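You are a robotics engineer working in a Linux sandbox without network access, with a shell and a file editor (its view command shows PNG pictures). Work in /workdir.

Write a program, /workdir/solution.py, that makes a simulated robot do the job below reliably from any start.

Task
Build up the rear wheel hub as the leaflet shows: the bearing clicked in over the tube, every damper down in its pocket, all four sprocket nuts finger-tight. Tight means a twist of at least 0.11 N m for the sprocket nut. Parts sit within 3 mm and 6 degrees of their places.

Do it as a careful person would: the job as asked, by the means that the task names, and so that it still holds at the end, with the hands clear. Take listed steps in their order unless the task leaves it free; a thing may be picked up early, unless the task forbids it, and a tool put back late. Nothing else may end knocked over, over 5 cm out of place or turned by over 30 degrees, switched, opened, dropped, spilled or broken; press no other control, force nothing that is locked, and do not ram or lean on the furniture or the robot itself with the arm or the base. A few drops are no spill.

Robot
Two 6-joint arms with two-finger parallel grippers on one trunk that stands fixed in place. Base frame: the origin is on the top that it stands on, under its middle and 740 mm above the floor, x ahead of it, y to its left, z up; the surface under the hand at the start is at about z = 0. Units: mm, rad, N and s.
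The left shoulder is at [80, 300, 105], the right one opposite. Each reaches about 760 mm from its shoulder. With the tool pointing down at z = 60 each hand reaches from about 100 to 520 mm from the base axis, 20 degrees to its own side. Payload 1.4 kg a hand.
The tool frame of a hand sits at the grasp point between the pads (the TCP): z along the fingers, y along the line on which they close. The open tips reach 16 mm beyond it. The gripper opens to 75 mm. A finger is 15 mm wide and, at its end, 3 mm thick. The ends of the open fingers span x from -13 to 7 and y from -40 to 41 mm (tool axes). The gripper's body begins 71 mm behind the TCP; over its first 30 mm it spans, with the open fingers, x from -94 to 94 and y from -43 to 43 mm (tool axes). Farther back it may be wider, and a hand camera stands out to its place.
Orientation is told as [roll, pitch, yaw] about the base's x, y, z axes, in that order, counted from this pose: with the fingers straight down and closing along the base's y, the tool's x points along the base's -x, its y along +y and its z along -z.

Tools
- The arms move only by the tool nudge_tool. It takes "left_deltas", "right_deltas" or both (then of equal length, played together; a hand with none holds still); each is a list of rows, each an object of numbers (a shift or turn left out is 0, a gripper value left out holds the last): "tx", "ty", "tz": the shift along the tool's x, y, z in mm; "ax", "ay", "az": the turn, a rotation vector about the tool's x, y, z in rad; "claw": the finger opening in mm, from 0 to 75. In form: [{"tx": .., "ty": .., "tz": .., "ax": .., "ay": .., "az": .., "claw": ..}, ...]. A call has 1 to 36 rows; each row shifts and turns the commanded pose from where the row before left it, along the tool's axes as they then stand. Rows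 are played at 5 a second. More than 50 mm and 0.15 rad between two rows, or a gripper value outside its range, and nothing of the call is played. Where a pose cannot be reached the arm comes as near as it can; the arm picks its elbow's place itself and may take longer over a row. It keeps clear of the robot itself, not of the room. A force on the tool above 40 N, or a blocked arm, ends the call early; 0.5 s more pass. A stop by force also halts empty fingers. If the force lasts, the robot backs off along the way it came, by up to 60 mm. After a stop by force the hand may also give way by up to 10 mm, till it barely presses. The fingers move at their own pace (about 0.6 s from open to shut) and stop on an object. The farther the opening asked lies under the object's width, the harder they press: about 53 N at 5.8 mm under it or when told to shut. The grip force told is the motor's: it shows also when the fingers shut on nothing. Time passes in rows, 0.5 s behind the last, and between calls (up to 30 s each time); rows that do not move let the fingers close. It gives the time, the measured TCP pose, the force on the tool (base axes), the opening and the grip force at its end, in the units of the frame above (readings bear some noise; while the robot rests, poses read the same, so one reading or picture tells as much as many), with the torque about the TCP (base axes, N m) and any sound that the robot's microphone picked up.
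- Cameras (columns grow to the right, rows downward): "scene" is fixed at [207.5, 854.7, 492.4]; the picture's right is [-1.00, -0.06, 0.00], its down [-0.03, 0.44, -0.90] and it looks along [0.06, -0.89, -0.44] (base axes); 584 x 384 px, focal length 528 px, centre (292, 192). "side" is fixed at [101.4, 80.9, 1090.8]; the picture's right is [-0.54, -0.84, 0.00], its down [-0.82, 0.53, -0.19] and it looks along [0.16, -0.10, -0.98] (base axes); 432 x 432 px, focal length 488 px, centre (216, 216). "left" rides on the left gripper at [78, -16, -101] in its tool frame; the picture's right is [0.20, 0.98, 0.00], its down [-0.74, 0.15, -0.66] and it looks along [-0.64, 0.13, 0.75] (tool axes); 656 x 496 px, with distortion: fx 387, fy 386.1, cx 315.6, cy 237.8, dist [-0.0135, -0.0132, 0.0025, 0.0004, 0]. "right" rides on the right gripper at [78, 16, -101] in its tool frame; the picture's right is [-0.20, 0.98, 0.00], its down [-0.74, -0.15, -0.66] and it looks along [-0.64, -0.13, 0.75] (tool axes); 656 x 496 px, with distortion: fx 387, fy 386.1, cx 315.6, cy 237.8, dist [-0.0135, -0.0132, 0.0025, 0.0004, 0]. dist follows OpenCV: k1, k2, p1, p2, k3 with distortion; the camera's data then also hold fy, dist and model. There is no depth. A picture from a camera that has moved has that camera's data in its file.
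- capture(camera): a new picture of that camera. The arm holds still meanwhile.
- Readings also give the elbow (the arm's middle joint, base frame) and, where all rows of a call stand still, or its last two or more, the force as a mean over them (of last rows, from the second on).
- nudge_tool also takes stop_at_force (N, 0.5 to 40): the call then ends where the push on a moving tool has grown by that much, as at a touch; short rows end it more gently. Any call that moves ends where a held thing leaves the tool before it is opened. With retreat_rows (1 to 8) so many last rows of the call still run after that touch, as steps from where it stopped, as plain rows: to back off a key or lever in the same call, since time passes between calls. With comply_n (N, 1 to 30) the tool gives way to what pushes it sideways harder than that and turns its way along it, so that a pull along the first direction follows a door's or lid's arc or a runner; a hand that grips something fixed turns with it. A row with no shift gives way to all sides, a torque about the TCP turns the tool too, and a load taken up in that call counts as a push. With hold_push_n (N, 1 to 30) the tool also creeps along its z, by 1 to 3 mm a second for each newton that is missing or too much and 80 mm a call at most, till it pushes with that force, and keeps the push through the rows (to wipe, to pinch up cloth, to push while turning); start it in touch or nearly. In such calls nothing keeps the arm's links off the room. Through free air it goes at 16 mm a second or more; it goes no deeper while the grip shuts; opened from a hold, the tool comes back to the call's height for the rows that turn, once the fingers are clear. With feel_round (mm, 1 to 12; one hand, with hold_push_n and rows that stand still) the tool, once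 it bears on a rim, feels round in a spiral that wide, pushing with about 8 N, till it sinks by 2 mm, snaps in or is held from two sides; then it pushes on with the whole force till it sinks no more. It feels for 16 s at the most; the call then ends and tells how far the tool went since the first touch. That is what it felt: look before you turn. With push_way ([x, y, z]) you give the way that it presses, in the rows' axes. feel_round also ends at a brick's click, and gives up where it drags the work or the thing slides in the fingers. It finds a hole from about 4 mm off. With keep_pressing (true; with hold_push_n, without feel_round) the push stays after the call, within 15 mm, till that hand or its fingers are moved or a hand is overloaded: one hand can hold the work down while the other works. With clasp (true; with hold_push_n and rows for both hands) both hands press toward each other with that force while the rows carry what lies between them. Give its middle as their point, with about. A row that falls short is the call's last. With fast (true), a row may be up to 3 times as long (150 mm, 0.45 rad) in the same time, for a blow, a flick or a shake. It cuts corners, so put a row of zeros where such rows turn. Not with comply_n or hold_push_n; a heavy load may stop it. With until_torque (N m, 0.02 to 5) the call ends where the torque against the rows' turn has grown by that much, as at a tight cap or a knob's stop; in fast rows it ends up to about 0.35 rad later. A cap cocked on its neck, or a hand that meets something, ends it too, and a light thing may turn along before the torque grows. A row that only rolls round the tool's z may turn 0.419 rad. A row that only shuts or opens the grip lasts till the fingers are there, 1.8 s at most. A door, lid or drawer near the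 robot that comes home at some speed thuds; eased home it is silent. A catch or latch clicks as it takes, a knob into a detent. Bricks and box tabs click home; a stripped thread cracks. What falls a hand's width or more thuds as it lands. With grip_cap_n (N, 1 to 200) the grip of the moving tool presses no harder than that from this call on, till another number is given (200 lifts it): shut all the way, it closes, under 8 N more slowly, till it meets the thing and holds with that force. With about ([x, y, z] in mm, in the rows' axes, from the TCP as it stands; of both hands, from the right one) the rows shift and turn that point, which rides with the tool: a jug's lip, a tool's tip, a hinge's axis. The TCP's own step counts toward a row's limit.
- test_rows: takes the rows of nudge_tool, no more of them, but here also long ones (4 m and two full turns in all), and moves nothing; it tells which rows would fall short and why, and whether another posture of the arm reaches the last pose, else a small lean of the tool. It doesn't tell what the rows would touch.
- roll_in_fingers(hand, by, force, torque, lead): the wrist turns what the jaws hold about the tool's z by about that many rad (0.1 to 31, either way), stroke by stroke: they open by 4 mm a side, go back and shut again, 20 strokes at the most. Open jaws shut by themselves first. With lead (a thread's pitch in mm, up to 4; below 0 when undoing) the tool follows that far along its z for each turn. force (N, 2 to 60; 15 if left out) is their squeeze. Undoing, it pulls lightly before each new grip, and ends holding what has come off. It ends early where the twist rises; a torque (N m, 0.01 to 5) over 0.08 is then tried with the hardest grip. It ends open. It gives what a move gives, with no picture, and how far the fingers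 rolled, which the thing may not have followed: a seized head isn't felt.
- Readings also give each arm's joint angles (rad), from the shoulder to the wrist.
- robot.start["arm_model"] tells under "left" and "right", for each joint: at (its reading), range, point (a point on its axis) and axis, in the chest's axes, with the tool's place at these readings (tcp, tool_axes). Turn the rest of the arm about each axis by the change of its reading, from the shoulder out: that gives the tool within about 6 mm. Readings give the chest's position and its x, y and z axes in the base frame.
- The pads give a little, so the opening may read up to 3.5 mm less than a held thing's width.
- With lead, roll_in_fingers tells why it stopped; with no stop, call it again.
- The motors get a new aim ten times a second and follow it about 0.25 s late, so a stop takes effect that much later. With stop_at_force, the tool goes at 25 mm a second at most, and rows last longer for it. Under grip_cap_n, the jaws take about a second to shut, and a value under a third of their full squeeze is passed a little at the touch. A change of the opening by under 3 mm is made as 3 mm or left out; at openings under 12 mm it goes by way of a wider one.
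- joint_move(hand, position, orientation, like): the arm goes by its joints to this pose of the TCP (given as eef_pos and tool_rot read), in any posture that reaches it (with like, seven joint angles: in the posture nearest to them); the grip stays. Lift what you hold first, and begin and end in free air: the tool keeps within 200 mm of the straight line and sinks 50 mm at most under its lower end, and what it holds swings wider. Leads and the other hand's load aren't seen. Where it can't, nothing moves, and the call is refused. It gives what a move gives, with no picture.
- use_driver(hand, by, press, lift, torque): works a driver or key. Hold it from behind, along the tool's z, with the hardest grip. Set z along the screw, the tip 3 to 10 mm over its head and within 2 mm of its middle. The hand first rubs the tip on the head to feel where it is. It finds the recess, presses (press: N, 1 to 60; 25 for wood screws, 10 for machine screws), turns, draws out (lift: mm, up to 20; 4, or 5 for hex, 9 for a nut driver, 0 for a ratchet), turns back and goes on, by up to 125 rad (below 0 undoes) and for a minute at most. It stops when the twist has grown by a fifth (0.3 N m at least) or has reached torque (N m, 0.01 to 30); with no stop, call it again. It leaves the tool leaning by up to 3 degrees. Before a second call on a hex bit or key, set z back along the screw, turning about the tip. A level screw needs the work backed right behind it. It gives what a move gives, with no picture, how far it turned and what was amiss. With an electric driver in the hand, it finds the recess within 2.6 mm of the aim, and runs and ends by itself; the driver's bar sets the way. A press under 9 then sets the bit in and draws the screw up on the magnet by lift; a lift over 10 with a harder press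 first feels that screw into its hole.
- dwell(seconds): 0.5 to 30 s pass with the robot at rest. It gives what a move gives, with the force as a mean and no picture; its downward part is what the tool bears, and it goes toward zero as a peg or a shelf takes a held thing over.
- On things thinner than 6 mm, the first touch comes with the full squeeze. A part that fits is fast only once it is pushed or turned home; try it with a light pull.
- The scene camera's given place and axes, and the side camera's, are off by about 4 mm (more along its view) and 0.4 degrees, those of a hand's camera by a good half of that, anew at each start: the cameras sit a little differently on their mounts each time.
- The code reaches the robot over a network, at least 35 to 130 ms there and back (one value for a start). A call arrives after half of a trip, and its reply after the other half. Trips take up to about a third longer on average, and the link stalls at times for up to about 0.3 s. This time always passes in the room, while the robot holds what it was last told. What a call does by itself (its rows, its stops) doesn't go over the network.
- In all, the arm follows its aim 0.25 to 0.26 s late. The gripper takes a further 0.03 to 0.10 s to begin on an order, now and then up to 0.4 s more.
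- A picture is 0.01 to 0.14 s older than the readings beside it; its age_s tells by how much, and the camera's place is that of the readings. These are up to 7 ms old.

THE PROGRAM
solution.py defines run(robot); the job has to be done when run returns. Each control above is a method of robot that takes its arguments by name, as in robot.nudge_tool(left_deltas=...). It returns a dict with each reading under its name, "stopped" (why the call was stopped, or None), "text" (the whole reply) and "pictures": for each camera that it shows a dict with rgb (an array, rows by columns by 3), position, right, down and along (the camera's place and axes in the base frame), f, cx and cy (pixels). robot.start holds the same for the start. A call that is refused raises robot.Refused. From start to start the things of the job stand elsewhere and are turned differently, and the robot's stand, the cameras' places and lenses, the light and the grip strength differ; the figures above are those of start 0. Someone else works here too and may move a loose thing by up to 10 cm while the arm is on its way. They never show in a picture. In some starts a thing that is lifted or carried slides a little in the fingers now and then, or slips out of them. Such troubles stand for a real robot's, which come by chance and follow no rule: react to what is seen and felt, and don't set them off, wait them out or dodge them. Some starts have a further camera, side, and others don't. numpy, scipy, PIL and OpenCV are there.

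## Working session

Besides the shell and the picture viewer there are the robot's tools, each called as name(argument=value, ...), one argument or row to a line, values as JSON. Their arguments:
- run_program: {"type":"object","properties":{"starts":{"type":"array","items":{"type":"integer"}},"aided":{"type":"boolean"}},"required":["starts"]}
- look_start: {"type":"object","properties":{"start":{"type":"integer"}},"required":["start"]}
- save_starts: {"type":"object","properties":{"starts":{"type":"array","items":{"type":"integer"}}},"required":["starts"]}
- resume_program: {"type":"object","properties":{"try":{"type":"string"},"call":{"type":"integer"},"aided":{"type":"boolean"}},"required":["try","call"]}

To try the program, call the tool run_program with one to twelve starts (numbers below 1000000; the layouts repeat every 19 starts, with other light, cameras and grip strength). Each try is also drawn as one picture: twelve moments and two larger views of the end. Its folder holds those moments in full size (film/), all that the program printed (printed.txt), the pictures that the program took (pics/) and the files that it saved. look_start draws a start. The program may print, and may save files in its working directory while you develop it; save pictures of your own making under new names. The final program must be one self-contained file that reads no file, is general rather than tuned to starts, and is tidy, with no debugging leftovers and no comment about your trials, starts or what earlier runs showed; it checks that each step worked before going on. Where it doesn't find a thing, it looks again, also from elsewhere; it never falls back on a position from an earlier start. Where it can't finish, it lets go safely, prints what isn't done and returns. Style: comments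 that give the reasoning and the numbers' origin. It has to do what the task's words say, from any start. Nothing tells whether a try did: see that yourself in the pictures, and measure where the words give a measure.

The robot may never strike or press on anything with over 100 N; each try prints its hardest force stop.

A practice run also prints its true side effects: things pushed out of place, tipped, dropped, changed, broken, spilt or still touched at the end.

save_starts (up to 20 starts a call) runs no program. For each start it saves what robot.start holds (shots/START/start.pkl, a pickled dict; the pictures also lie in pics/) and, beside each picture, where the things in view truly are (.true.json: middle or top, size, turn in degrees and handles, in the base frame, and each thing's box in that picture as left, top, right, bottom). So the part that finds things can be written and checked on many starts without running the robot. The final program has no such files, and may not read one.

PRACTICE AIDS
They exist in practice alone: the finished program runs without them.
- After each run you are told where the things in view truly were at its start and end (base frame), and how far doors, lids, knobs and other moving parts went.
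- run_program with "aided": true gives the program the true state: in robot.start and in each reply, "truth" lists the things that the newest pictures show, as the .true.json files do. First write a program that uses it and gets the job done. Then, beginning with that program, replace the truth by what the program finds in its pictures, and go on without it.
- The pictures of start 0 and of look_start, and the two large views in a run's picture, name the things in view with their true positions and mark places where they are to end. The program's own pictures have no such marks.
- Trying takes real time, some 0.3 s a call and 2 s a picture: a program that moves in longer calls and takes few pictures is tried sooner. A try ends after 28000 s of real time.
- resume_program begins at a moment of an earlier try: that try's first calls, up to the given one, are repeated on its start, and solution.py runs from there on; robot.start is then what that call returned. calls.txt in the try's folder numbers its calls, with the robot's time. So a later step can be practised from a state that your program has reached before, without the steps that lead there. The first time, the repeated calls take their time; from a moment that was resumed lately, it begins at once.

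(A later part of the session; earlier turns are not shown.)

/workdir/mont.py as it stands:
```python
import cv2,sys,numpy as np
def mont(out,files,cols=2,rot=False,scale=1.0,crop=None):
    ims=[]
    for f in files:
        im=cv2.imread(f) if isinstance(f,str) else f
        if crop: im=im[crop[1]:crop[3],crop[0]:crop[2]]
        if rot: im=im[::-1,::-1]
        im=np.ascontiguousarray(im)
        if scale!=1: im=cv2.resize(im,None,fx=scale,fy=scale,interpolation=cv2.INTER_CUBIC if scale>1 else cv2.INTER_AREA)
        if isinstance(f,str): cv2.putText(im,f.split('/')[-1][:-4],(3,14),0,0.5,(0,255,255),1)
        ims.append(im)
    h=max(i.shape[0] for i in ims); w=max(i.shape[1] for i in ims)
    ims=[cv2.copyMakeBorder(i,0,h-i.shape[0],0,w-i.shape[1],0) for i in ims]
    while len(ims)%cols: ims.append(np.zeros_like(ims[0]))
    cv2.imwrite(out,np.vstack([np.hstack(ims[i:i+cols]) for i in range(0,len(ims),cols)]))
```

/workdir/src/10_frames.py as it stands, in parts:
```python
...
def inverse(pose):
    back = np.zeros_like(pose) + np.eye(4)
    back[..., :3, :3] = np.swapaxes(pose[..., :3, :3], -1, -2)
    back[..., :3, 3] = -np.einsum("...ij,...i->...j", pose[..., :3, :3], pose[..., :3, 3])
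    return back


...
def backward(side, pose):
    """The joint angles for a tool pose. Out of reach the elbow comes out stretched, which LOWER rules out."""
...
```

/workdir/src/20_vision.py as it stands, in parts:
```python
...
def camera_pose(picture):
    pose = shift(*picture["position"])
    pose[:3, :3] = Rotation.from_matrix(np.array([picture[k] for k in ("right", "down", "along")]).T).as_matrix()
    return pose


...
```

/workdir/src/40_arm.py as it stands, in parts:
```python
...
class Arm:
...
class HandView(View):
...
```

run_program(
  starts=[23,26,29,35,37,25,24,27,34,31],
  aided=true,
)

```text
start 23: the program ran to its end; ended at 45 s after 31 calls; force stops 0; side effects: none; picture: runs/007_start23/film.png
truly, at the start (base frame, mm): long distance tube middle [179.0, -45.0, 9.0], turned 90.0 degrees; black rubber damper middle [451.0, -82.0, 22.0], turned -175.0 degrees; black rubber damper middle [444.0, -199.0, 22.0], turned -81.0 degrees; black rubber damper middle [478.0, -393.0, 22.0], turned 82.0 degrees; black rubber damper middle [444.0, -476.0, 16.0], turned -105.0 degrees; sprocket carrier middle [280.0, 70.0, 33.0], turned -90.0 degrees; gold sprocket middle [392.0, 182.0, 29.0], turned -90.0 degrees; short black axle collar middle [234.0, -347.0, 24.0], turned 61.0 degrees; orange wheel bearing middle [109.0, -122.0, 6.0], turned -48.0 degrees; sprocket nut middle [507.0, 32.0, 7.0], turned 178.0 degrees; sprocket nut middle [418.0, 14.0, 19.0], turned -159.0 degrees; sprocket nut middle [197.0, -205.0, 7.0], turned 68.0 degrees; sprocket nut middle [286.0, -386.0, 19.0], turned 149.0 degrees; orange shop t-shirt middle [408.0, 483.0, 44.0], its own corners (two of the hem, then the upper outer ends) [[400.0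, 577.0, 3.0], [426.0, 473.0, 2.0], [279.0, 564.0, 12.0], [467.0, 552.0, 1.0]], the middle of its top edge [376.0, 373.0, 5.0], 12% lying open; rear wheel hub middle [315.0, -90.0, 49.0], turned -90.0 degrees; hub parts board middle [350.0, -90.0, 13.0], turned -90.0 degrees
truly, at the end (base frame, mm): long distance tube middle [179.0, -45.0, 9.0], turned 90.0 degrees; black rubber damper middle [451.0, -82.0, 22.0], turned -175.0 degrees; black rubber damper middle [444.0, -199.0, 22.0], turned -81.0 degrees; black rubber damper middle [478.0, -393.0, 22.0], turned 82.0 degrees; black rubber damper middle [444.0, -476.0, 16.0], turned -105.0 degrees; sprocket carrier middle [280.0, 70.0, 33.0], turned -90.0 degrees; gold sprocket middle [392.0, 182.0, 29.0], turned -90.0 degrees; short black axle collar middle [234.0, -347.0, 24.0], turned 61.0 degrees; orange wheel bearing middle [109.0, -122.0, 6.0], turned -48.0 degrees; sprocket nut middle [507.0, 32.0, 7.0], turned 178.0 degrees; sprocket nut middle [418.0, 14.0, 19.0], turned -159.0 degrees; sprocket nut middle [197.0, -205.0, 7.0], turned 68.0 degrees; sprocket nut middle [286.0, -386.0, 19.0], turned 149.0 degrees; orange shop t-shirt middle [408.0, 483.0, 44.0], its own corners (two of the hem, then the upper outer ends) [[400.0, 577.0, 3.0], [426.0, 473.0, 2.0], [279.0, 564.0, 12.0], [467.0, 552.0, 1.0]], the middle of its top edge [376.0, 373.0, 5.0], 12% lying open; rear wheel hub middle [315.0, -90.0, 49.0], turned -90.0 degrees; hub parts board middle [350.0, -90.0, 13.0], turned -90.0 degrees

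start 26: the program ran to its end; ended at 46 s after 31 calls; force stops 0; side effects: none; picture: runs/007_start26/film.png
truly, at the start (base frame, mm): long distance tube middle [185.0, -161.0, 9.0], turned 90.0 degrees; black rubber damper middle [461.0, 5.0, 22.0], turned -55.0 degrees; black rubber damper middle [299.0, -205.0, 22.0], turned 12.0 degrees; black rubber damper middle [480.0, -290.0, 22.0], turned 121.0 degrees; black rubber damper middle [308.0, -335.0, 22.0], turned 169.0 degrees; sprocket carrier middle [280.0, 170.0, 33.0], turned -90.0 degrees; gold sprocket middle [392.0, 282.0, 29.0], turned -90.0 degrees; short black axle collar middle [204.0, -261.0, 12.0], turned 142.0 degrees; orange wheel bearing middle [198.0, -20.0, 12.0], turned 81.0 degrees; sprocket nut middle [305.0, -137.0, 19.0], turned 170.0 degrees; sprocket nut middle [422.0, -69.0, 19.0], turned -31.0 degrees; sprocket nut middle [103.0, -39.0, 7.0], turned 161.0 degrees; sprocket nut middle [350.0, -256.0, 19.0], turned -70.0 degrees; orange shop t-shirt middle [408.0, 583.0, 44.0], its own corners (two of the hem, then the upper outer ends) [[400.0, 677.0, 3.0], [426.0, 573.0, 2.0], [279.0, 664.0, 12.0], [467.0, 652.0, 1.0]], the middle of its top edge [376.0, 473.0, 5.0], 12% lying open; rear wheel hub middle [315.0, 10.0, 49.0], turned -90.0 degrees; hub parts board middle [350.0, 10.0, 13.0], turned -90.0 degrees
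truly, at the end (base frame, mm): long distance tube middle [185.0, -161.0, 9.0], turned 90.0 degrees; black rubber damper middle [461.0, 5.0, 22.0], turned -55.0 degrees; black rubber damper middle [299.0, -205.0, 22.0], turned 12.0 degrees; black rubber damper middle [480.0, -290.0, 22.0], turned 121.0 degrees; black rubber damper middle [308.0, -335.0, 22.0], turned 169.0 degrees; sprocket carrier middle [280.0, 170.0, 33.0], turned -90.0 degrees; gold sprocket middle [392.0, 282.0, 29.0], turned -90.0 degrees; short black axle collar middle [204.0, -261.0, 12.0], turned 142.0 degrees; orange wheel bearing middle [198.0, -20.0, 12.0], turned 81.0 degrees; sprocket nut middle [305.0, -137.0, 19.0], turned 170.0 degrees; sprocket nut middle [422.0, -69.0, 19.0], turned -31.0 degrees; sprocket nut middle [103.0, -39.0, 7.0], turned 161.0 degrees; sprocket nut middle [350.0, -256.0, 19.0], turned -70.0 degrees; orange shop t-shirt middle [408.0, 583.0, 44.0], its own corners (two of the hem, then the upper outer ends) [[400.0, 677.0, 3.0], [426.0, 573.0, 2.0], [279.0, 664.0, 12.0], [467.0, 652.0, 1.0]], the middle of its top edge [376.0, 473.0, 5.0], 12% lying open; rear wheel hub middle [315.0, 10.0, 49.0], turned -90.0 degrees; hub parts board middle [350.0, 10.0, 13.0], turned -90.0 degrees

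start 29: the program ran to its end; ended at 45 s after 31 calls; force stops 0; side effects: none; picture: runs/007_start29/film.png
truly, at the start (base frame, mm): long distance tube middle [183.0, 35.0, 22.0], turned 89.0 degrees; black rubber damper middle [495.0, 107.0, 17.0], turned -4.0 degrees; black rubber damper middle [310.0, -54.0, 22.0], turned 114.0 degrees; black rubber damper middle [283.0, -222.0, 19.0], turned 177.0 degrees; black rubber damper middle [404.0, -232.0, 10.0], turned 65.0 degrees; sprocket carrier middle [280.0, 320.0, 33.0], turned -90.0 degrees; gold sprocket middle [392.0, 432.0, 29.0], turned -90.0 degrees; short black axle collar middle [257.0, -139.0, 24.0], turned 69.0 degrees; orange wheel bearing middle [198.0, -41.0, 12.0], turned 1.0 degrees; sprocket nut middle [506.0, 208.0, 8.0], turned -3.0 degrees; sprocket nut middle [378.0, 27.0, 19.0], turned -14.0 degrees; sprocket nut middle [140.0, 76.0, 7.0], turned -170.0 degrees; sprocket nut middle [204.0, -209.0, 8.0], turned 75.0 degrees; rear wheel hub middle [315.0, 160.0, 49.0], turned -90.0 degrees; hub parts board middle [350.0, 160.0, 13.0], turned -90.0 degrees; hub leaflet middle [623.0, 179.0, 133.0], turned -90.0 degrees
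truly, at the end (base frame, mm): long distance tube middle [183.0, 35.0, 22.0], turned 89.0 degrees; black rubber damper middle [495.0, 107.0, 17.0], turned -4.0 degrees; black rubber damper middle [310.0, -54.0, 22.0], turned 114.0 degrees; black rubber damper middle [283.0, -222.0, 19.0], turned 177.0 degrees; black rubber damper middle [404.0, -232.0, 10.0], turned 65.0 degrees; sprocket carrier middle [280.0, 320.0, 33.0], turned -90.0 degrees; gold sprocket middle [392.0, 432.0, 29.0], turned -90.0 degrees; short black axle collar middle [257.0, -139.0, 24.0], turned 69.0 degrees; orange wheel bearing middle [198.0, -41.0, 12.0], turned 1.0 degrees; sprocket nut middle [506.0, 208.0, 8.0], turned -3.0 degrees; sprocket nut middle [378.0, 27.0, 19.0], turned -14.0 degrees; sprocket nut middle [140.0, 76.0, 7.0], turned -170.0 degrees; sprocket nut middle [204.0, -209.0, 8.0], turned 75.0 degrees; rear wheel hub middle [315.0, 160.0, 49.0], turned -90.0 degrees; hub parts board middle [350.0, 160.0, 13.0], turned -90.0 degrees

start 35: the program ran to its end; ended at 47 s after 31 calls; force stops 0; side effects: none; picture: runs/007_start35/film.png
truly, at the start (base frame, mm): long distance tube middle [127.0, -103.0, 9.0], turned 91.0 degrees; black rubber damper middle [392.0, -5.0, 22.0], turned 134.0 degrees; black rubber damper middle [259.0, -246.0, 22.0], turned 175.0 degrees; black rubber damper middle [249.0, -426.0, 16.0], turned -114.0 degrees; black rubber damper middle [439.0, -432.0, 10.0], turned 109.0 degrees; sprocket carrier middle [230.0, 120.0, 33.0], turned -90.0 degrees; gold sprocket middle [342.0, 232.0, 29.0], turned -90.0 degrees; short black axle collar middle [227.0, -318.0, 24.0], turned 169.0 degrees; orange wheel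 bearing middle [89.0, -64.0, 6.0], turned 94.0 degrees; sprocket nut middle [384.0, 84.0, 19.0], turned -7.0 degrees; sprocket nut middle [384.0, -117.0, 19.0], turned -101.0 degrees; sprocket nut middle [120.0, 7.0, 7.0], turned 161.0 degrees; sprocket nut middle [454.0, -285.0, 7.0], turned -91.0 degrees; orange shop t-shirt middle [358.0, 533.0, 44.0], its own corners (two of the hem, then the upper outer ends) [[350.0, 627.0, 3.0], [376.0, 523.0, 2.0], [229.0, 614.0, 12.0], [417.0, 602.0, 1.0]], the middle of its top edge [326.0, 423.0, 5.0], 12% lying open; rear wheel hub middle [265.0, -40.0, 49.0], turned -90.0 degrees; hub parts board middle [300.0, -40.0, 13.0], turned -90.0 degrees
truly, at the end (base frame, mm): long distance tube middle [127.0, -103.0, 9.0], turned 91.0 degrees; black rubber damper middle [392.0, -5.0, 22.0], turned 134.0 degrees; black rubber damper middle [259.0, -246.0, 22.0], turned 175.0 degrees; black rubber damper middle [249.0, -426.0, 16.0], turned -114.0 degrees; black rubber damper middle [439.0, -432.0, 10.0], turned 109.0 degrees; sprocket carrier middle [230.0, 120.0, 33.0], turned -90.0 degrees; gold sprocket middle [342.0, 232.0, 29.0], turned -90.0 degrees; short black axle collar middle [227.0, -318.0, 24.0], turned 169.0 degrees; orange wheel bearing middle [89.0, -64.0, 6.0], turned 94.0 degrees; sprocket nut middle [384.0, 84.0, 19.0], turned -7.0 degrees; sprocket nut middle [384.0, -117.0, 19.0], turned -101.0 degrees; sprocket nut middle [120.0, 7.0, 7.0], turned 161.0 degrees; sprocket nut middle [454.0, -285.0, 7.0], turned -91.0 degrees; orange shop t-shirt middle [358.0, 533.0, 44.0], its own corners (two of the hem, then the upper outer ends) [[350.0, 627.0, 3.0], [376.0, 523.0, 2.0], [229.0, 614.0, 12.0], [417.0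, 602.0, 1.0]], the middle of its top edge [326.0, 423.0, 5.0], 12% lying open; rear wheel hub middle [265.0, -40.0, 49.0], turned -90.0 degrees; hub parts board middle [300.0, -40.0, 13.0], turned -90.0 degrees

start 37: the program ran to its end; ended at 44 s after 31 calls; force stops 0; side effects: none; picture: runs/007_start37/film.png
truly, at the start (base frame, mm): long distance tube middle [179.0, 89.0, 22.0], turned -57.0 degrees; black rubber damper middle [498.0, 6.0, 19.0], turned -19.0 degrees; black rubber damper middle [373.0, -153.0, 22.0], turned -163.0 degrees; black rubber damper middle [270.0, -319.0, 18.0], turned 113.0 degrees; black rubber damper middle [475.0, -202.0, 22.0], turned -57.0 degrees; sprocket carrier middle [280.0, 220.0, 33.0], turned -90.0 degrees; gold sprocket middle [392.0, 332.0, 29.0], turned -90.0 degrees; short black axle collar middle [186.0, -231.0, 11.0], turned 90.0 degrees; orange wheel bearing middle [143.0, -27.0, 6.0], turned 71.0 degrees; sprocket nut middle [460.0, -94.0, 19.0], turned -4.0 degrees; sprocket nut middle [381.0, -82.0, 19.0], turned -72.0 degrees; sprocket nut middle [231.0, -146.0, 19.0], turned -27.0 degrees; sprocket nut middle [442.0, -332.0, 7.0], turned 88.0 degrees; rear wheel hub middle [315.0, 60.0, 49.0], turned -90.0 degrees; hub parts board middle [350.0, 60.0, 13.0], turned -90.0 degrees; hub leaflet middle [625.0, 60.0, 133.0], turned -90.0 degrees
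truly, at the end (base frame, mm): long distance tube middle [179.0, 89.0, 22.0], turned -57.0 degrees; black rubber damper middle [498.0, 6.0, 19.0], turned -19.0 degrees; black rubber damper middle [373.0, -153.0, 22.0], turned -163.0 degrees; black rubber damper middle [270.0, -319.0, 18.0], turned 113.0 degrees; black rubber damper middle [475.0, -202.0, 22.0], turned -57.0 degrees; sprocket carrier middle [280.0, 220.0, 33.0], turned -90.0 degrees; gold sprocket middle [392.0, 332.0, 29.0], turned -90.0 degrees; short black axle collar middle [186.0, -231.0, 11.0], turned 90.0 degrees; orange wheel bearing middle [143.0, -27.0, 6.0], turned 71.0 degrees; sprocket nut middle [460.0, -94.0, 19.0], turned -4.0 degrees; sprocket nut middle [381.0, -82.0, 19.0], turned -72.0 degrees; sprocket nut middle [231.0, -146.0, 19.0], turned -27.0 degrees; sprocket nut middle [442.0, -332.0, 7.0], turned 88.0 degrees; rear wheel hub middle [315.0, 60.0, 49.0], turned -90.0 degrees; orange shop t-shirt middle [408.0, 633.0, 44.0], its own corners (two of the hem, then the upper outer ends) [[400.0, 727.0, 3.0], [426.0, 623.0, 2.0], [279.0, 714.0, 12.0], [467.0, 702.0, 1.0]], the middle of its top edge [376.0, 523.0, 5.0], 12% lying open; hub parts board middle [350.0, 60.0, 13.0], turned -90.0 degrees

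start 25: the program ran to its end; ended at 47 s after 31 calls; force stops 0; side effects: none; picture: runs/007_start25/film.png
truly, at the start (base frame, mm): long distance tube middle [175.0, -115.0, 22.0], turned 116.0 degrees; black rubber damper middle [426.0, -86.0, 22.0], turned 96.0 degrees; black rubber damper middle [300.0, -101.0, 22.0], turned 162.0 degrees; black rubber damper middle [412.0, -202.0, 22.0], turned -90.0 degrees; black rubber damper middle [415.0, -291.0, 22.0], turned -44.0 degrees; sprocket carrier middle [280.0, 220.0, 33.0], turned -90.0 degrees; gold sprocket middle [392.0, 332.0, 29.0], turned -90.0 degrees; short black axle collar middle [197.0, -256.0, 12.0], turned 27.0 degrees; orange wheel bearing middle [224.0, -163.0, 18.0], turned -161.0 degrees; sprocket nut middle [428.0, 172.0, 19.0], turned -175.0 degrees; sprocket nut middle [169.0, 20.0, 7.0], turned -124.0 degrees; sprocket nut middle [504.0, -184.0, 7.0], turned -61.0 degrees; rear wheel hub middle [315.0, 60.0, 49.0], turned -90.0 degrees; hub parts board middle [350.0, 60.0, 13.0], turned -90.0 degrees; hub leaflet middle [627.0, 71.0, 133.0], turned -89.0 degrees; orange shop t-shirt middle [408.0, 633.0, 44.0], its own corners (two of the hem, then the upper outer ends) [[400.0, 727.0, 3.0], [426.0, 623.0, 2.0], [279.0, 714.0, 12.0], [467.0, 702.0, 1.0]], the middle of its top edge [376.0, 523.0, 5.0], 12% lying open
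truly, at the end (base frame, mm): long distance tube middle [175.0, -115.0, 22.0], turned 116.0 degrees; black rubber damper middle [426.0, -86.0, 22.0], turned 96.0 degrees; black rubber damper middle [300.0, -101.0, 22.0], turned 162.0 degrees; black rubber damper middle [412.0, -202.0, 22.0], turned -90.0 degrees; black rubber damper middle [415.0, -291.0, 22.0], turned -44.0 degrees; sprocket carrier middle [280.0, 220.0, 33.0], turned -90.0 degrees; gold sprocket middle [392.0, 332.0, 29.0], turned -90.0 degrees; short black axle collar middle [197.0, -256.0, 12.0], turned 27.0 degrees; orange wheel bearing middle [224.0, -163.0, 18.0], turned -161.0 degrees; sprocket nut middle [428.0, 172.0, 19.0], turned -175.0 degrees; sprocket nut middle [169.0, 20.0, 7.0], turned -124.0 degrees; sprocket nut middle [504.0, -184.0, 7.0], turned -61.0 degrees; rear wheel hub middle [315.0, 60.0, 49.0], turned -90.0 degrees; orange shop t-shirt middle [408.0, 633.0, 44.0], its own corners (two of the hem, then the upper outer ends) [[400.0, 727.0, 3.0], [426.0, 623.0, 2.0], [279.0, 714.0, 12.0], [467.0, 702.0, 1.0]], the middle of its top edge [376.0, 523.0, 5.0], 12% lying open; hub parts board middle [350.0, 60.0, 13.0], turned -90.0 degrees

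start 24: the program ran to its end; ended at 44 s after 31 calls; force stops 0; side effects: none; picture: runs/007_start24/film.png
truly, at the start (base frame, mm): long distance tube middle [178.0, -86.0, 22.0], turned -45.0 degrees; black rubber damper middle [463.0, 129.0, 22.0], turned -34.0 degrees; black rubber damper middle [495.0, -188.0, 17.0], turned -6.0 degrees; black rubber damper middle [283.0, -247.0, 22.0], turned 160.0 degrees; black rubber damper middle [375.0, -375.0, 17.0], turned 112.0 degrees; sprocket carrier middle [280.0, 170.0, 33.0], turned -90.0 degrees; gold sprocket middle [392.0, 282.0, 29.0], turned -90.0 degrees; orange wheel bearing middle [119.0, -36.0, 6.0], turned -120.0 degrees; sprocket nut middle [293.0, -93.0, 19.0], turned 42.0 degrees; sprocket nut middle [460.0, 50.0, 19.0], turned -12.0 degrees; sprocket nut middle [153.0, 16.0, 7.0], turned -100.0 degrees; sprocket nut middle [484.0, -334.0, 19.0], turned -142.0 degrees; orange shop t-shirt middle [408.0, 583.0, 44.0], its own corners (two of the hem, then the upper outer ends) [[400.0, 677.0, 3.0], [426.0, 573.0, 2.0], [279.0, 664.0, 12.0], [467.0, 652.0, 1.0]], the middle of its top edge [376.0, 473.0, 5.0], 12% lying open; rear wheel hub middle [315.0, 10.0, 49.0], turned -90.0 degrees; hub parts board middle [350.0, 10.0, 13.0], turned -90.0 degrees; hub leaflet middle [625.0, 10.0, 133.0], turned -90.0 degrees
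truly, at the end (base frame, mm): long distance tube middle [178.0, -86.0, 22.0], turned -45.0 degrees; black rubber damper middle [463.0, 129.0, 22.0], turned -34.0 degrees; black rubber damper middle [495.0, -188.0, 17.0], turned -6.0 degrees; black rubber damper middle [283.0, -247.0, 22.0], turned 160.0 degrees; black rubber damper middle [375.0, -375.0, 17.0], turned 112.0 degrees; sprocket carrier middle [280.0, 170.0, 33.0], turned -90.0 degrees; gold sprocket middle [392.0, 282.0, 29.0], turned -90.0 degrees; orange wheel bearing middle [119.0, -36.0, 6.0], turned -120.0 degrees; sprocket nut middle [293.0, -93.0, 19.0], turned 42.0 degrees; sprocket nut middle [460.0, 50.0, 19.0], turned -12.0 degrees; sprocket nut middle [153.0, 16.0, 7.0], turned -100.0 degrees; sprocket nut middle [484.0, -334.0, 19.0], turned -142.0 degrees; orange shop t-shirt middle [408.0, 583.0, 44.0], its own corners (two of the hem, then the upper outer ends) [[400.0, 677.0, 3.0], [426.0, 573.0, 2.0], [279.0, 664.0, 12.0], [467.0, 652.0, 1.0]], the middle of its top edge [376.0, 473.0, 5.0], 12% lying open; rear wheel hub middle [315.0, 10.0, 49.0], turned -90.0 degrees; hub parts board middle [350.0, 10.0, 13.0], turned -90.0 degrees

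start 27: the program ran to its end; ended at 44 s after 31 calls; force stops 0; side effects: none; picture: runs/007_start27/film.png
truly, at the start (base frame, mm): long distance tube middle [137.0, -184.0, 22.0], turned 159.0 degrees; black rubber damper middle [316.0, -225.0, 22.0], turned 2.0 degrees; black rubber damper middle [428.0, -89.0, 22.0], turned -22.0 degrees; black rubber damper middle [415.0, -374.0, 22.0], turned 29.0 degrees; black rubber damper middle [234.0, -415.0, 21.0], turned 3.0 degrees; sprocket carrier middle [230.0, 120.0, 33.0], turned -90.0 degrees; gold sprocket middle [342.0, 232.0, 29.0], turned -90.0 degrees; short black axle collar middle [142.0, -328.0, 12.0], turned 116.0 degrees; orange wheel bearing middle [221.0, -172.0, 18.0], turned 138.0 degrees; sprocket nut middle [353.0, 119.0, 19.0], turned -137.0 degrees; sprocket nut middle [386.0, 16.0, 19.0], turned 94.0 degrees; sprocket nut middle [133.0, -64.0, 7.0], turned 45.0 degrees; sprocket nut middle [287.0, -386.0, 19.0], turned 4.0 degrees; orange shop t-shirt middle [358.0, 533.0, 44.0], its own corners (two of the hem, then the upper outer ends) [[350.0, 627.0, 3.0], [376.0, 523.0, 2.0], [229.0, 614.0, 12.0], [417.0, 602.0, 1.0]], the middle of its top edge [326.0, 423.0, 5.0], 12% lying open; rear wheel hub middle [265.0, -40.0, 49.0], turned -90.0 degrees; hub parts board middle [300.0, -40.0, 13.0], turned -90.0 degrees
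truly, at the end (base frame, mm): long distance tube middle [137.0, -184.0, 22.0], turned 159.0 degrees; black rubber damper middle [316.0, -225.0, 22.0], turned 2.0 degrees; black rubber damper middle [428.0, -89.0, 22.0], turned -22.0 degrees; black rubber damper middle [415.0, -374.0, 22.0], turned 29.0 degrees; black rubber damper middle [234.0, -415.0, 21.0], turned 3.0 degrees; sprocket carrier middle [230.0, 120.0, 33.0], turned -90.0 degrees; gold sprocket middle [342.0, 232.0, 29.0], turned -90.0 degrees; short black axle collar middle [142.0, -328.0, 12.0], turned 116.0 degrees; orange wheel bearing middle [221.0, -172.0, 18.0], turned 138.0 degrees; sprocket nut middle [353.0, 119.0, 19.0], turned -137.0 degrees; sprocket nut middle [386.0, 16.0, 19.0], turned 94.0 degrees; sprocket nut middle [133.0, -64.0, 7.0], turned 45.0 degrees; sprocket nut middle [287.0, -386.0, 19.0], turned 4.0 degrees; orange shop t-shirt middle [358.0, 533.0, 44.0], its own corners (two of the hem, then the upper outer ends) [[350.0, 627.0, 3.0], [376.0, 523.0, 2.0], [229.0, 614.0, 12.0], [417.0, 602.0, 1.0]], the middle of its top edge [326.0, 423.0, 5.0], 12% lying open; rear wheel hub middle [265.0, -40.0, 49.0], turned -90.0 degrees; hub parts board middle [300.0, -40.0, 13.0], turned -90.0 degrees

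start 34: the program ran to its end; ended at 45 s after 31 calls; force stops 0; side effects: none; picture: runs/007_start34/film.png
truly, at the start (base frame, mm): long distance tube middle [218.0, -106.0, 34.0], turned 20.0 degrees; black rubber damper middle [434.0, -2.0, 22.0], turned -149.0 degrees; black rubber damper middle [412.0, -236.0, 22.0], turned 90.0 degrees; black rubber damper middle [505.0, -356.0, 16.0], turned -32.0 degrees; black rubber damper middle [274.0, -430.0, 17.0], turned 149.0 degrees; sprocket carrier middle [280.0, 120.0, 33.0], turned -90.0 degrees; gold sprocket middle [392.0, 232.0, 29.0], turned -90.0 degrees; short black axle collar middle [184.0, -348.0, 12.0], turned 111.0 degrees; orange wheel bearing middle [137.0, -48.0, 6.0], turned 50.0 degrees; sprocket nut middle [471.0, -110.0, 19.0], turned 117.0 degrees; sprocket nut middle [309.0, -221.0, 19.0], turned 93.0 degrees; sprocket nut middle [236.0, -194.0, 19.0], turned 23.0 degrees; sprocket nut middle [292.0, -355.0, 19.0], turned -68.0 degrees; orange shop t-shirt middle [408.0, 533.0, 44.0], its own corners (two of the hem, then the upper outer ends) [[400.0, 627.0, 3.0], [426.0, 523.0, 2.0], [279.0, 614.0, 12.0], [467.0, 602.0, 1.0]], the middle of its top edge [376.0, 423.0, 5.0], 12% lying open; rear wheel hub middle [315.0, -40.0, 49.0], turned -90.0 degrees; hub parts board middle [350.0, -40.0, 13.0], turned -90.0 degrees
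truly, at the end (base frame, mm): long distance tube middle [218.0, -106.0, 34.0], turned 20.0 degrees; black rubber damper middle [434.0, -2.0, 22.0], turned -149.0 degrees; black rubber damper middle [412.0, -236.0, 22.0], turned 90.0 degrees; black rubber damper middle [505.0, -356.0, 16.0], turned -32.0 degrees; black rubber damper middle [274.0, -430.0, 17.0], turned 149.0 degrees; sprocket carrier middle [280.0, 120.0, 33.0], turned -90.0 degrees; gold sprocket middle [392.0, 232.0, 29.0], turned -90.0 degrees; short black axle collar middle [184.0, -348.0, 12.0], turned 111.0 degrees; orange wheel bearing middle [137.0, -48.0, 6.0], turned 50.0 degrees; sprocket nut middle [471.0, -110.0, 19.0], turned 117.0 degrees; sprocket nut middle [309.0, -221.0, 19.0], turned 93.0 degrees; sprocket nut middle [236.0, -194.0, 19.0], turned 23.0 degrees; sprocket nut middle [292.0, -355.0, 19.0], turned -68.0 degrees; orange shop t-shirt middle [408.0, 533.0, 44.0], its own corners (two of the hem, then the upper outer ends) [[400.0, 627.0, 3.0], [426.0, 523.0, 2.0], [279.0, 614.0, 12.0], [467.0, 602.0, 1.0]], the middle of its top edge [376.0, 423.0, 5.0], 12% lying open; rear wheel hub middle [315.0, -40.0, 49.0], turned -90.0 degrees; hub parts board middle [350.0, -40.0, 13.0], turned -90.0 degrees

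start 31: the program ran to its end; ended at 44 s after 31 calls; force stops 0; side effects: none; picture: runs/007_start31/film.png
truly, at the start (base frame, mm): long distance tube middle [152.0, -115.0, 22.0], turned -136.0 degrees; black rubber damper middle [317.0, -168.0, 22.0], turned -14.0 degrees; black rubber damper middle [460.0, 46.0, 22.0], turned -80.0 degrees; black rubber damper middle [469.0, -240.0, 22.0], turned 174.0 degrees; black rubber damper middle [383.0, -287.0, 22.0], turned 79.0 degrees; sprocket carrier middle [280.0, 220.0, 33.0], turned -90.0 degrees; gold sprocket middle [392.0, 332.0, 29.0], turned -90.0 degrees; short black axle collar middle [244.0, -273.0, 24.0], turned 79.0 degrees; orange wheel bearing middle [199.0, -140.0, 12.0], turned -90.0 degrees; sprocket nut middle [474.0, -59.0, 19.0], turned 161.0 degrees; sprocket nut middle [462.0, 148.0, 19.0], turned 62.0 degrees; sprocket nut middle [198.0, 30.0, 7.0], turned -113.0 degrees; sprocket nut middle [499.0, -330.0, 7.0], turned 105.0 degrees; rear wheel hub middle [315.0, 60.0, 49.0], turned -90.0 degrees; hub parts board middle [350.0, 60.0, 13.0], turned -90.0 degrees; hub leaflet middle [620.0, 44.0, 133.0], turned -91.0 degrees
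truly, at the end (base frame, mm): long distance tube middle [152.0, -115.0, 22.0], turned -136.0 degrees; black rubber damper middle [317.0, -168.0, 22.0], turned -14.0 degrees; black rubber damper middle [460.0, 46.0, 22.0], turned -80.0 degrees; black rubber damper middle [469.0, -240.0, 22.0], turned 174.0 degrees; black rubber damper middle [383.0, -287.0, 22.0], turned 79.0 degrees; sprocket carrier middle [280.0, 220.0, 33.0], turned -90.0 degrees; gold sprocket middle [392.0, 332.0, 29.0], turned -90.0 degrees; short black axle collar middle [244.0, -273.0, 24.0], turned 79.0 degrees; orange wheel bearing middle [199.0, -140.0, 12.0], turned -90.0 degrees; sprocket nut middle [474.0, -59.0, 19.0], turned 161.0 degrees; sprocket nut middle [462.0, 148.0, 19.0], turned 62.0 degrees; sprocket nut middle [198.0, 30.0, 7.0], turned -113.0 degrees; sprocket nut middle [499.0, -330.0, 7.0], turned 105.0 degrees; rear wheel hub middle [315.0, 60.0, 49.0], turned -90.0 degrees; orange shop t-shirt middle [408.0, 633.0, 44.0], its own corners (two of the hem, then the upper outer ends) [[400.0, 727.0, 3.0], [426.0, 623.0, 2.0], [279.0, 714.0, 12.0], [467.0, 702.0, 1.0]], the middle of its top edge [376.0, 523.0, 5.0], 12% lying open; hub parts board middle [350.0, 60.0, 13.0], turned -90.0 degrees
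```

```bash
cd /workdir; cat >> lib.py <<'E'
def load_calls(folder):
    out=[]; f=open(f'/workdir/runs/{folder}/calls.pkl','rb')
    while True:
        try: n,kw,r=pickle.load(f)
        except EOFError: return out
        if isinstance(r,dict) and r.get('pictures'):
            for p in r['pictures'].values(): p['rgb']=cv2.imdecode(p['rgb'],1)
        out.append((n,kw,r))
class EndOfReplay(BaseException): pass
class Replay:
    """plays back a recorded run; strict=False ignores differing arguments"""
    class Refused(Exception): pass
    def __init__(s,folder,strict=False):
        s.calls=load_calls(folder); s.start=s.calls[0][2]; s.n=0; s.strict=strict
    def __getattr__(s,name):
        def call(**kw):
            if s.n+1>=len(s.calls) or s.calls[s.n+1][0]!=name: raise EndOfReplay(s.n)
            s.n+=1; r=s.calls[s.n][2]
            if isinstance(r,str): raise s.Refused(r)
            return r
        return call
def survey_views(folder):
    R=Replay(folder); arms={k:Arm(R,k) for k in ('left','right')}; views=[]; truth={}
    for n,kw,r in R.calls:
        for t in (r.get('truth') or []) if isinstance(r,dict) else []: truth[(t['name'],tuple(t['centre']))]=t
        if n=='capture':
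            a=arms[kw['camera']]; R.calls[R.n+1:R.n+1]=[]; p=r['pictures'][a.name]
            a.joints=backward(a.side,camera_pose(p)@inverse(a.mount)); views.append(HandView(a,p))
    return R,list(arms.values()),views,list(truth.values())
def note(*a): print(*a)
E
cat > t1.py <<'E'
from lib import *
R,arms,views,truth=survey_views('007_start29')
print(len(views),len(truth))
mont('v/a.png',[v.rgb[:390,:,::-1] for v in views],4,rot=True,scale=.65)
E
python3 t1.py; cat runs/007_start*/log.txt | head -20
```

```text
14 17
[31 73s] end
[31 78s] end
[31 80s] end
[31 67s] end
[31 81s] end
[31 70s] end
[31 69s] end
[31 72s] end
[31 82s] end
[31 68s] end
```

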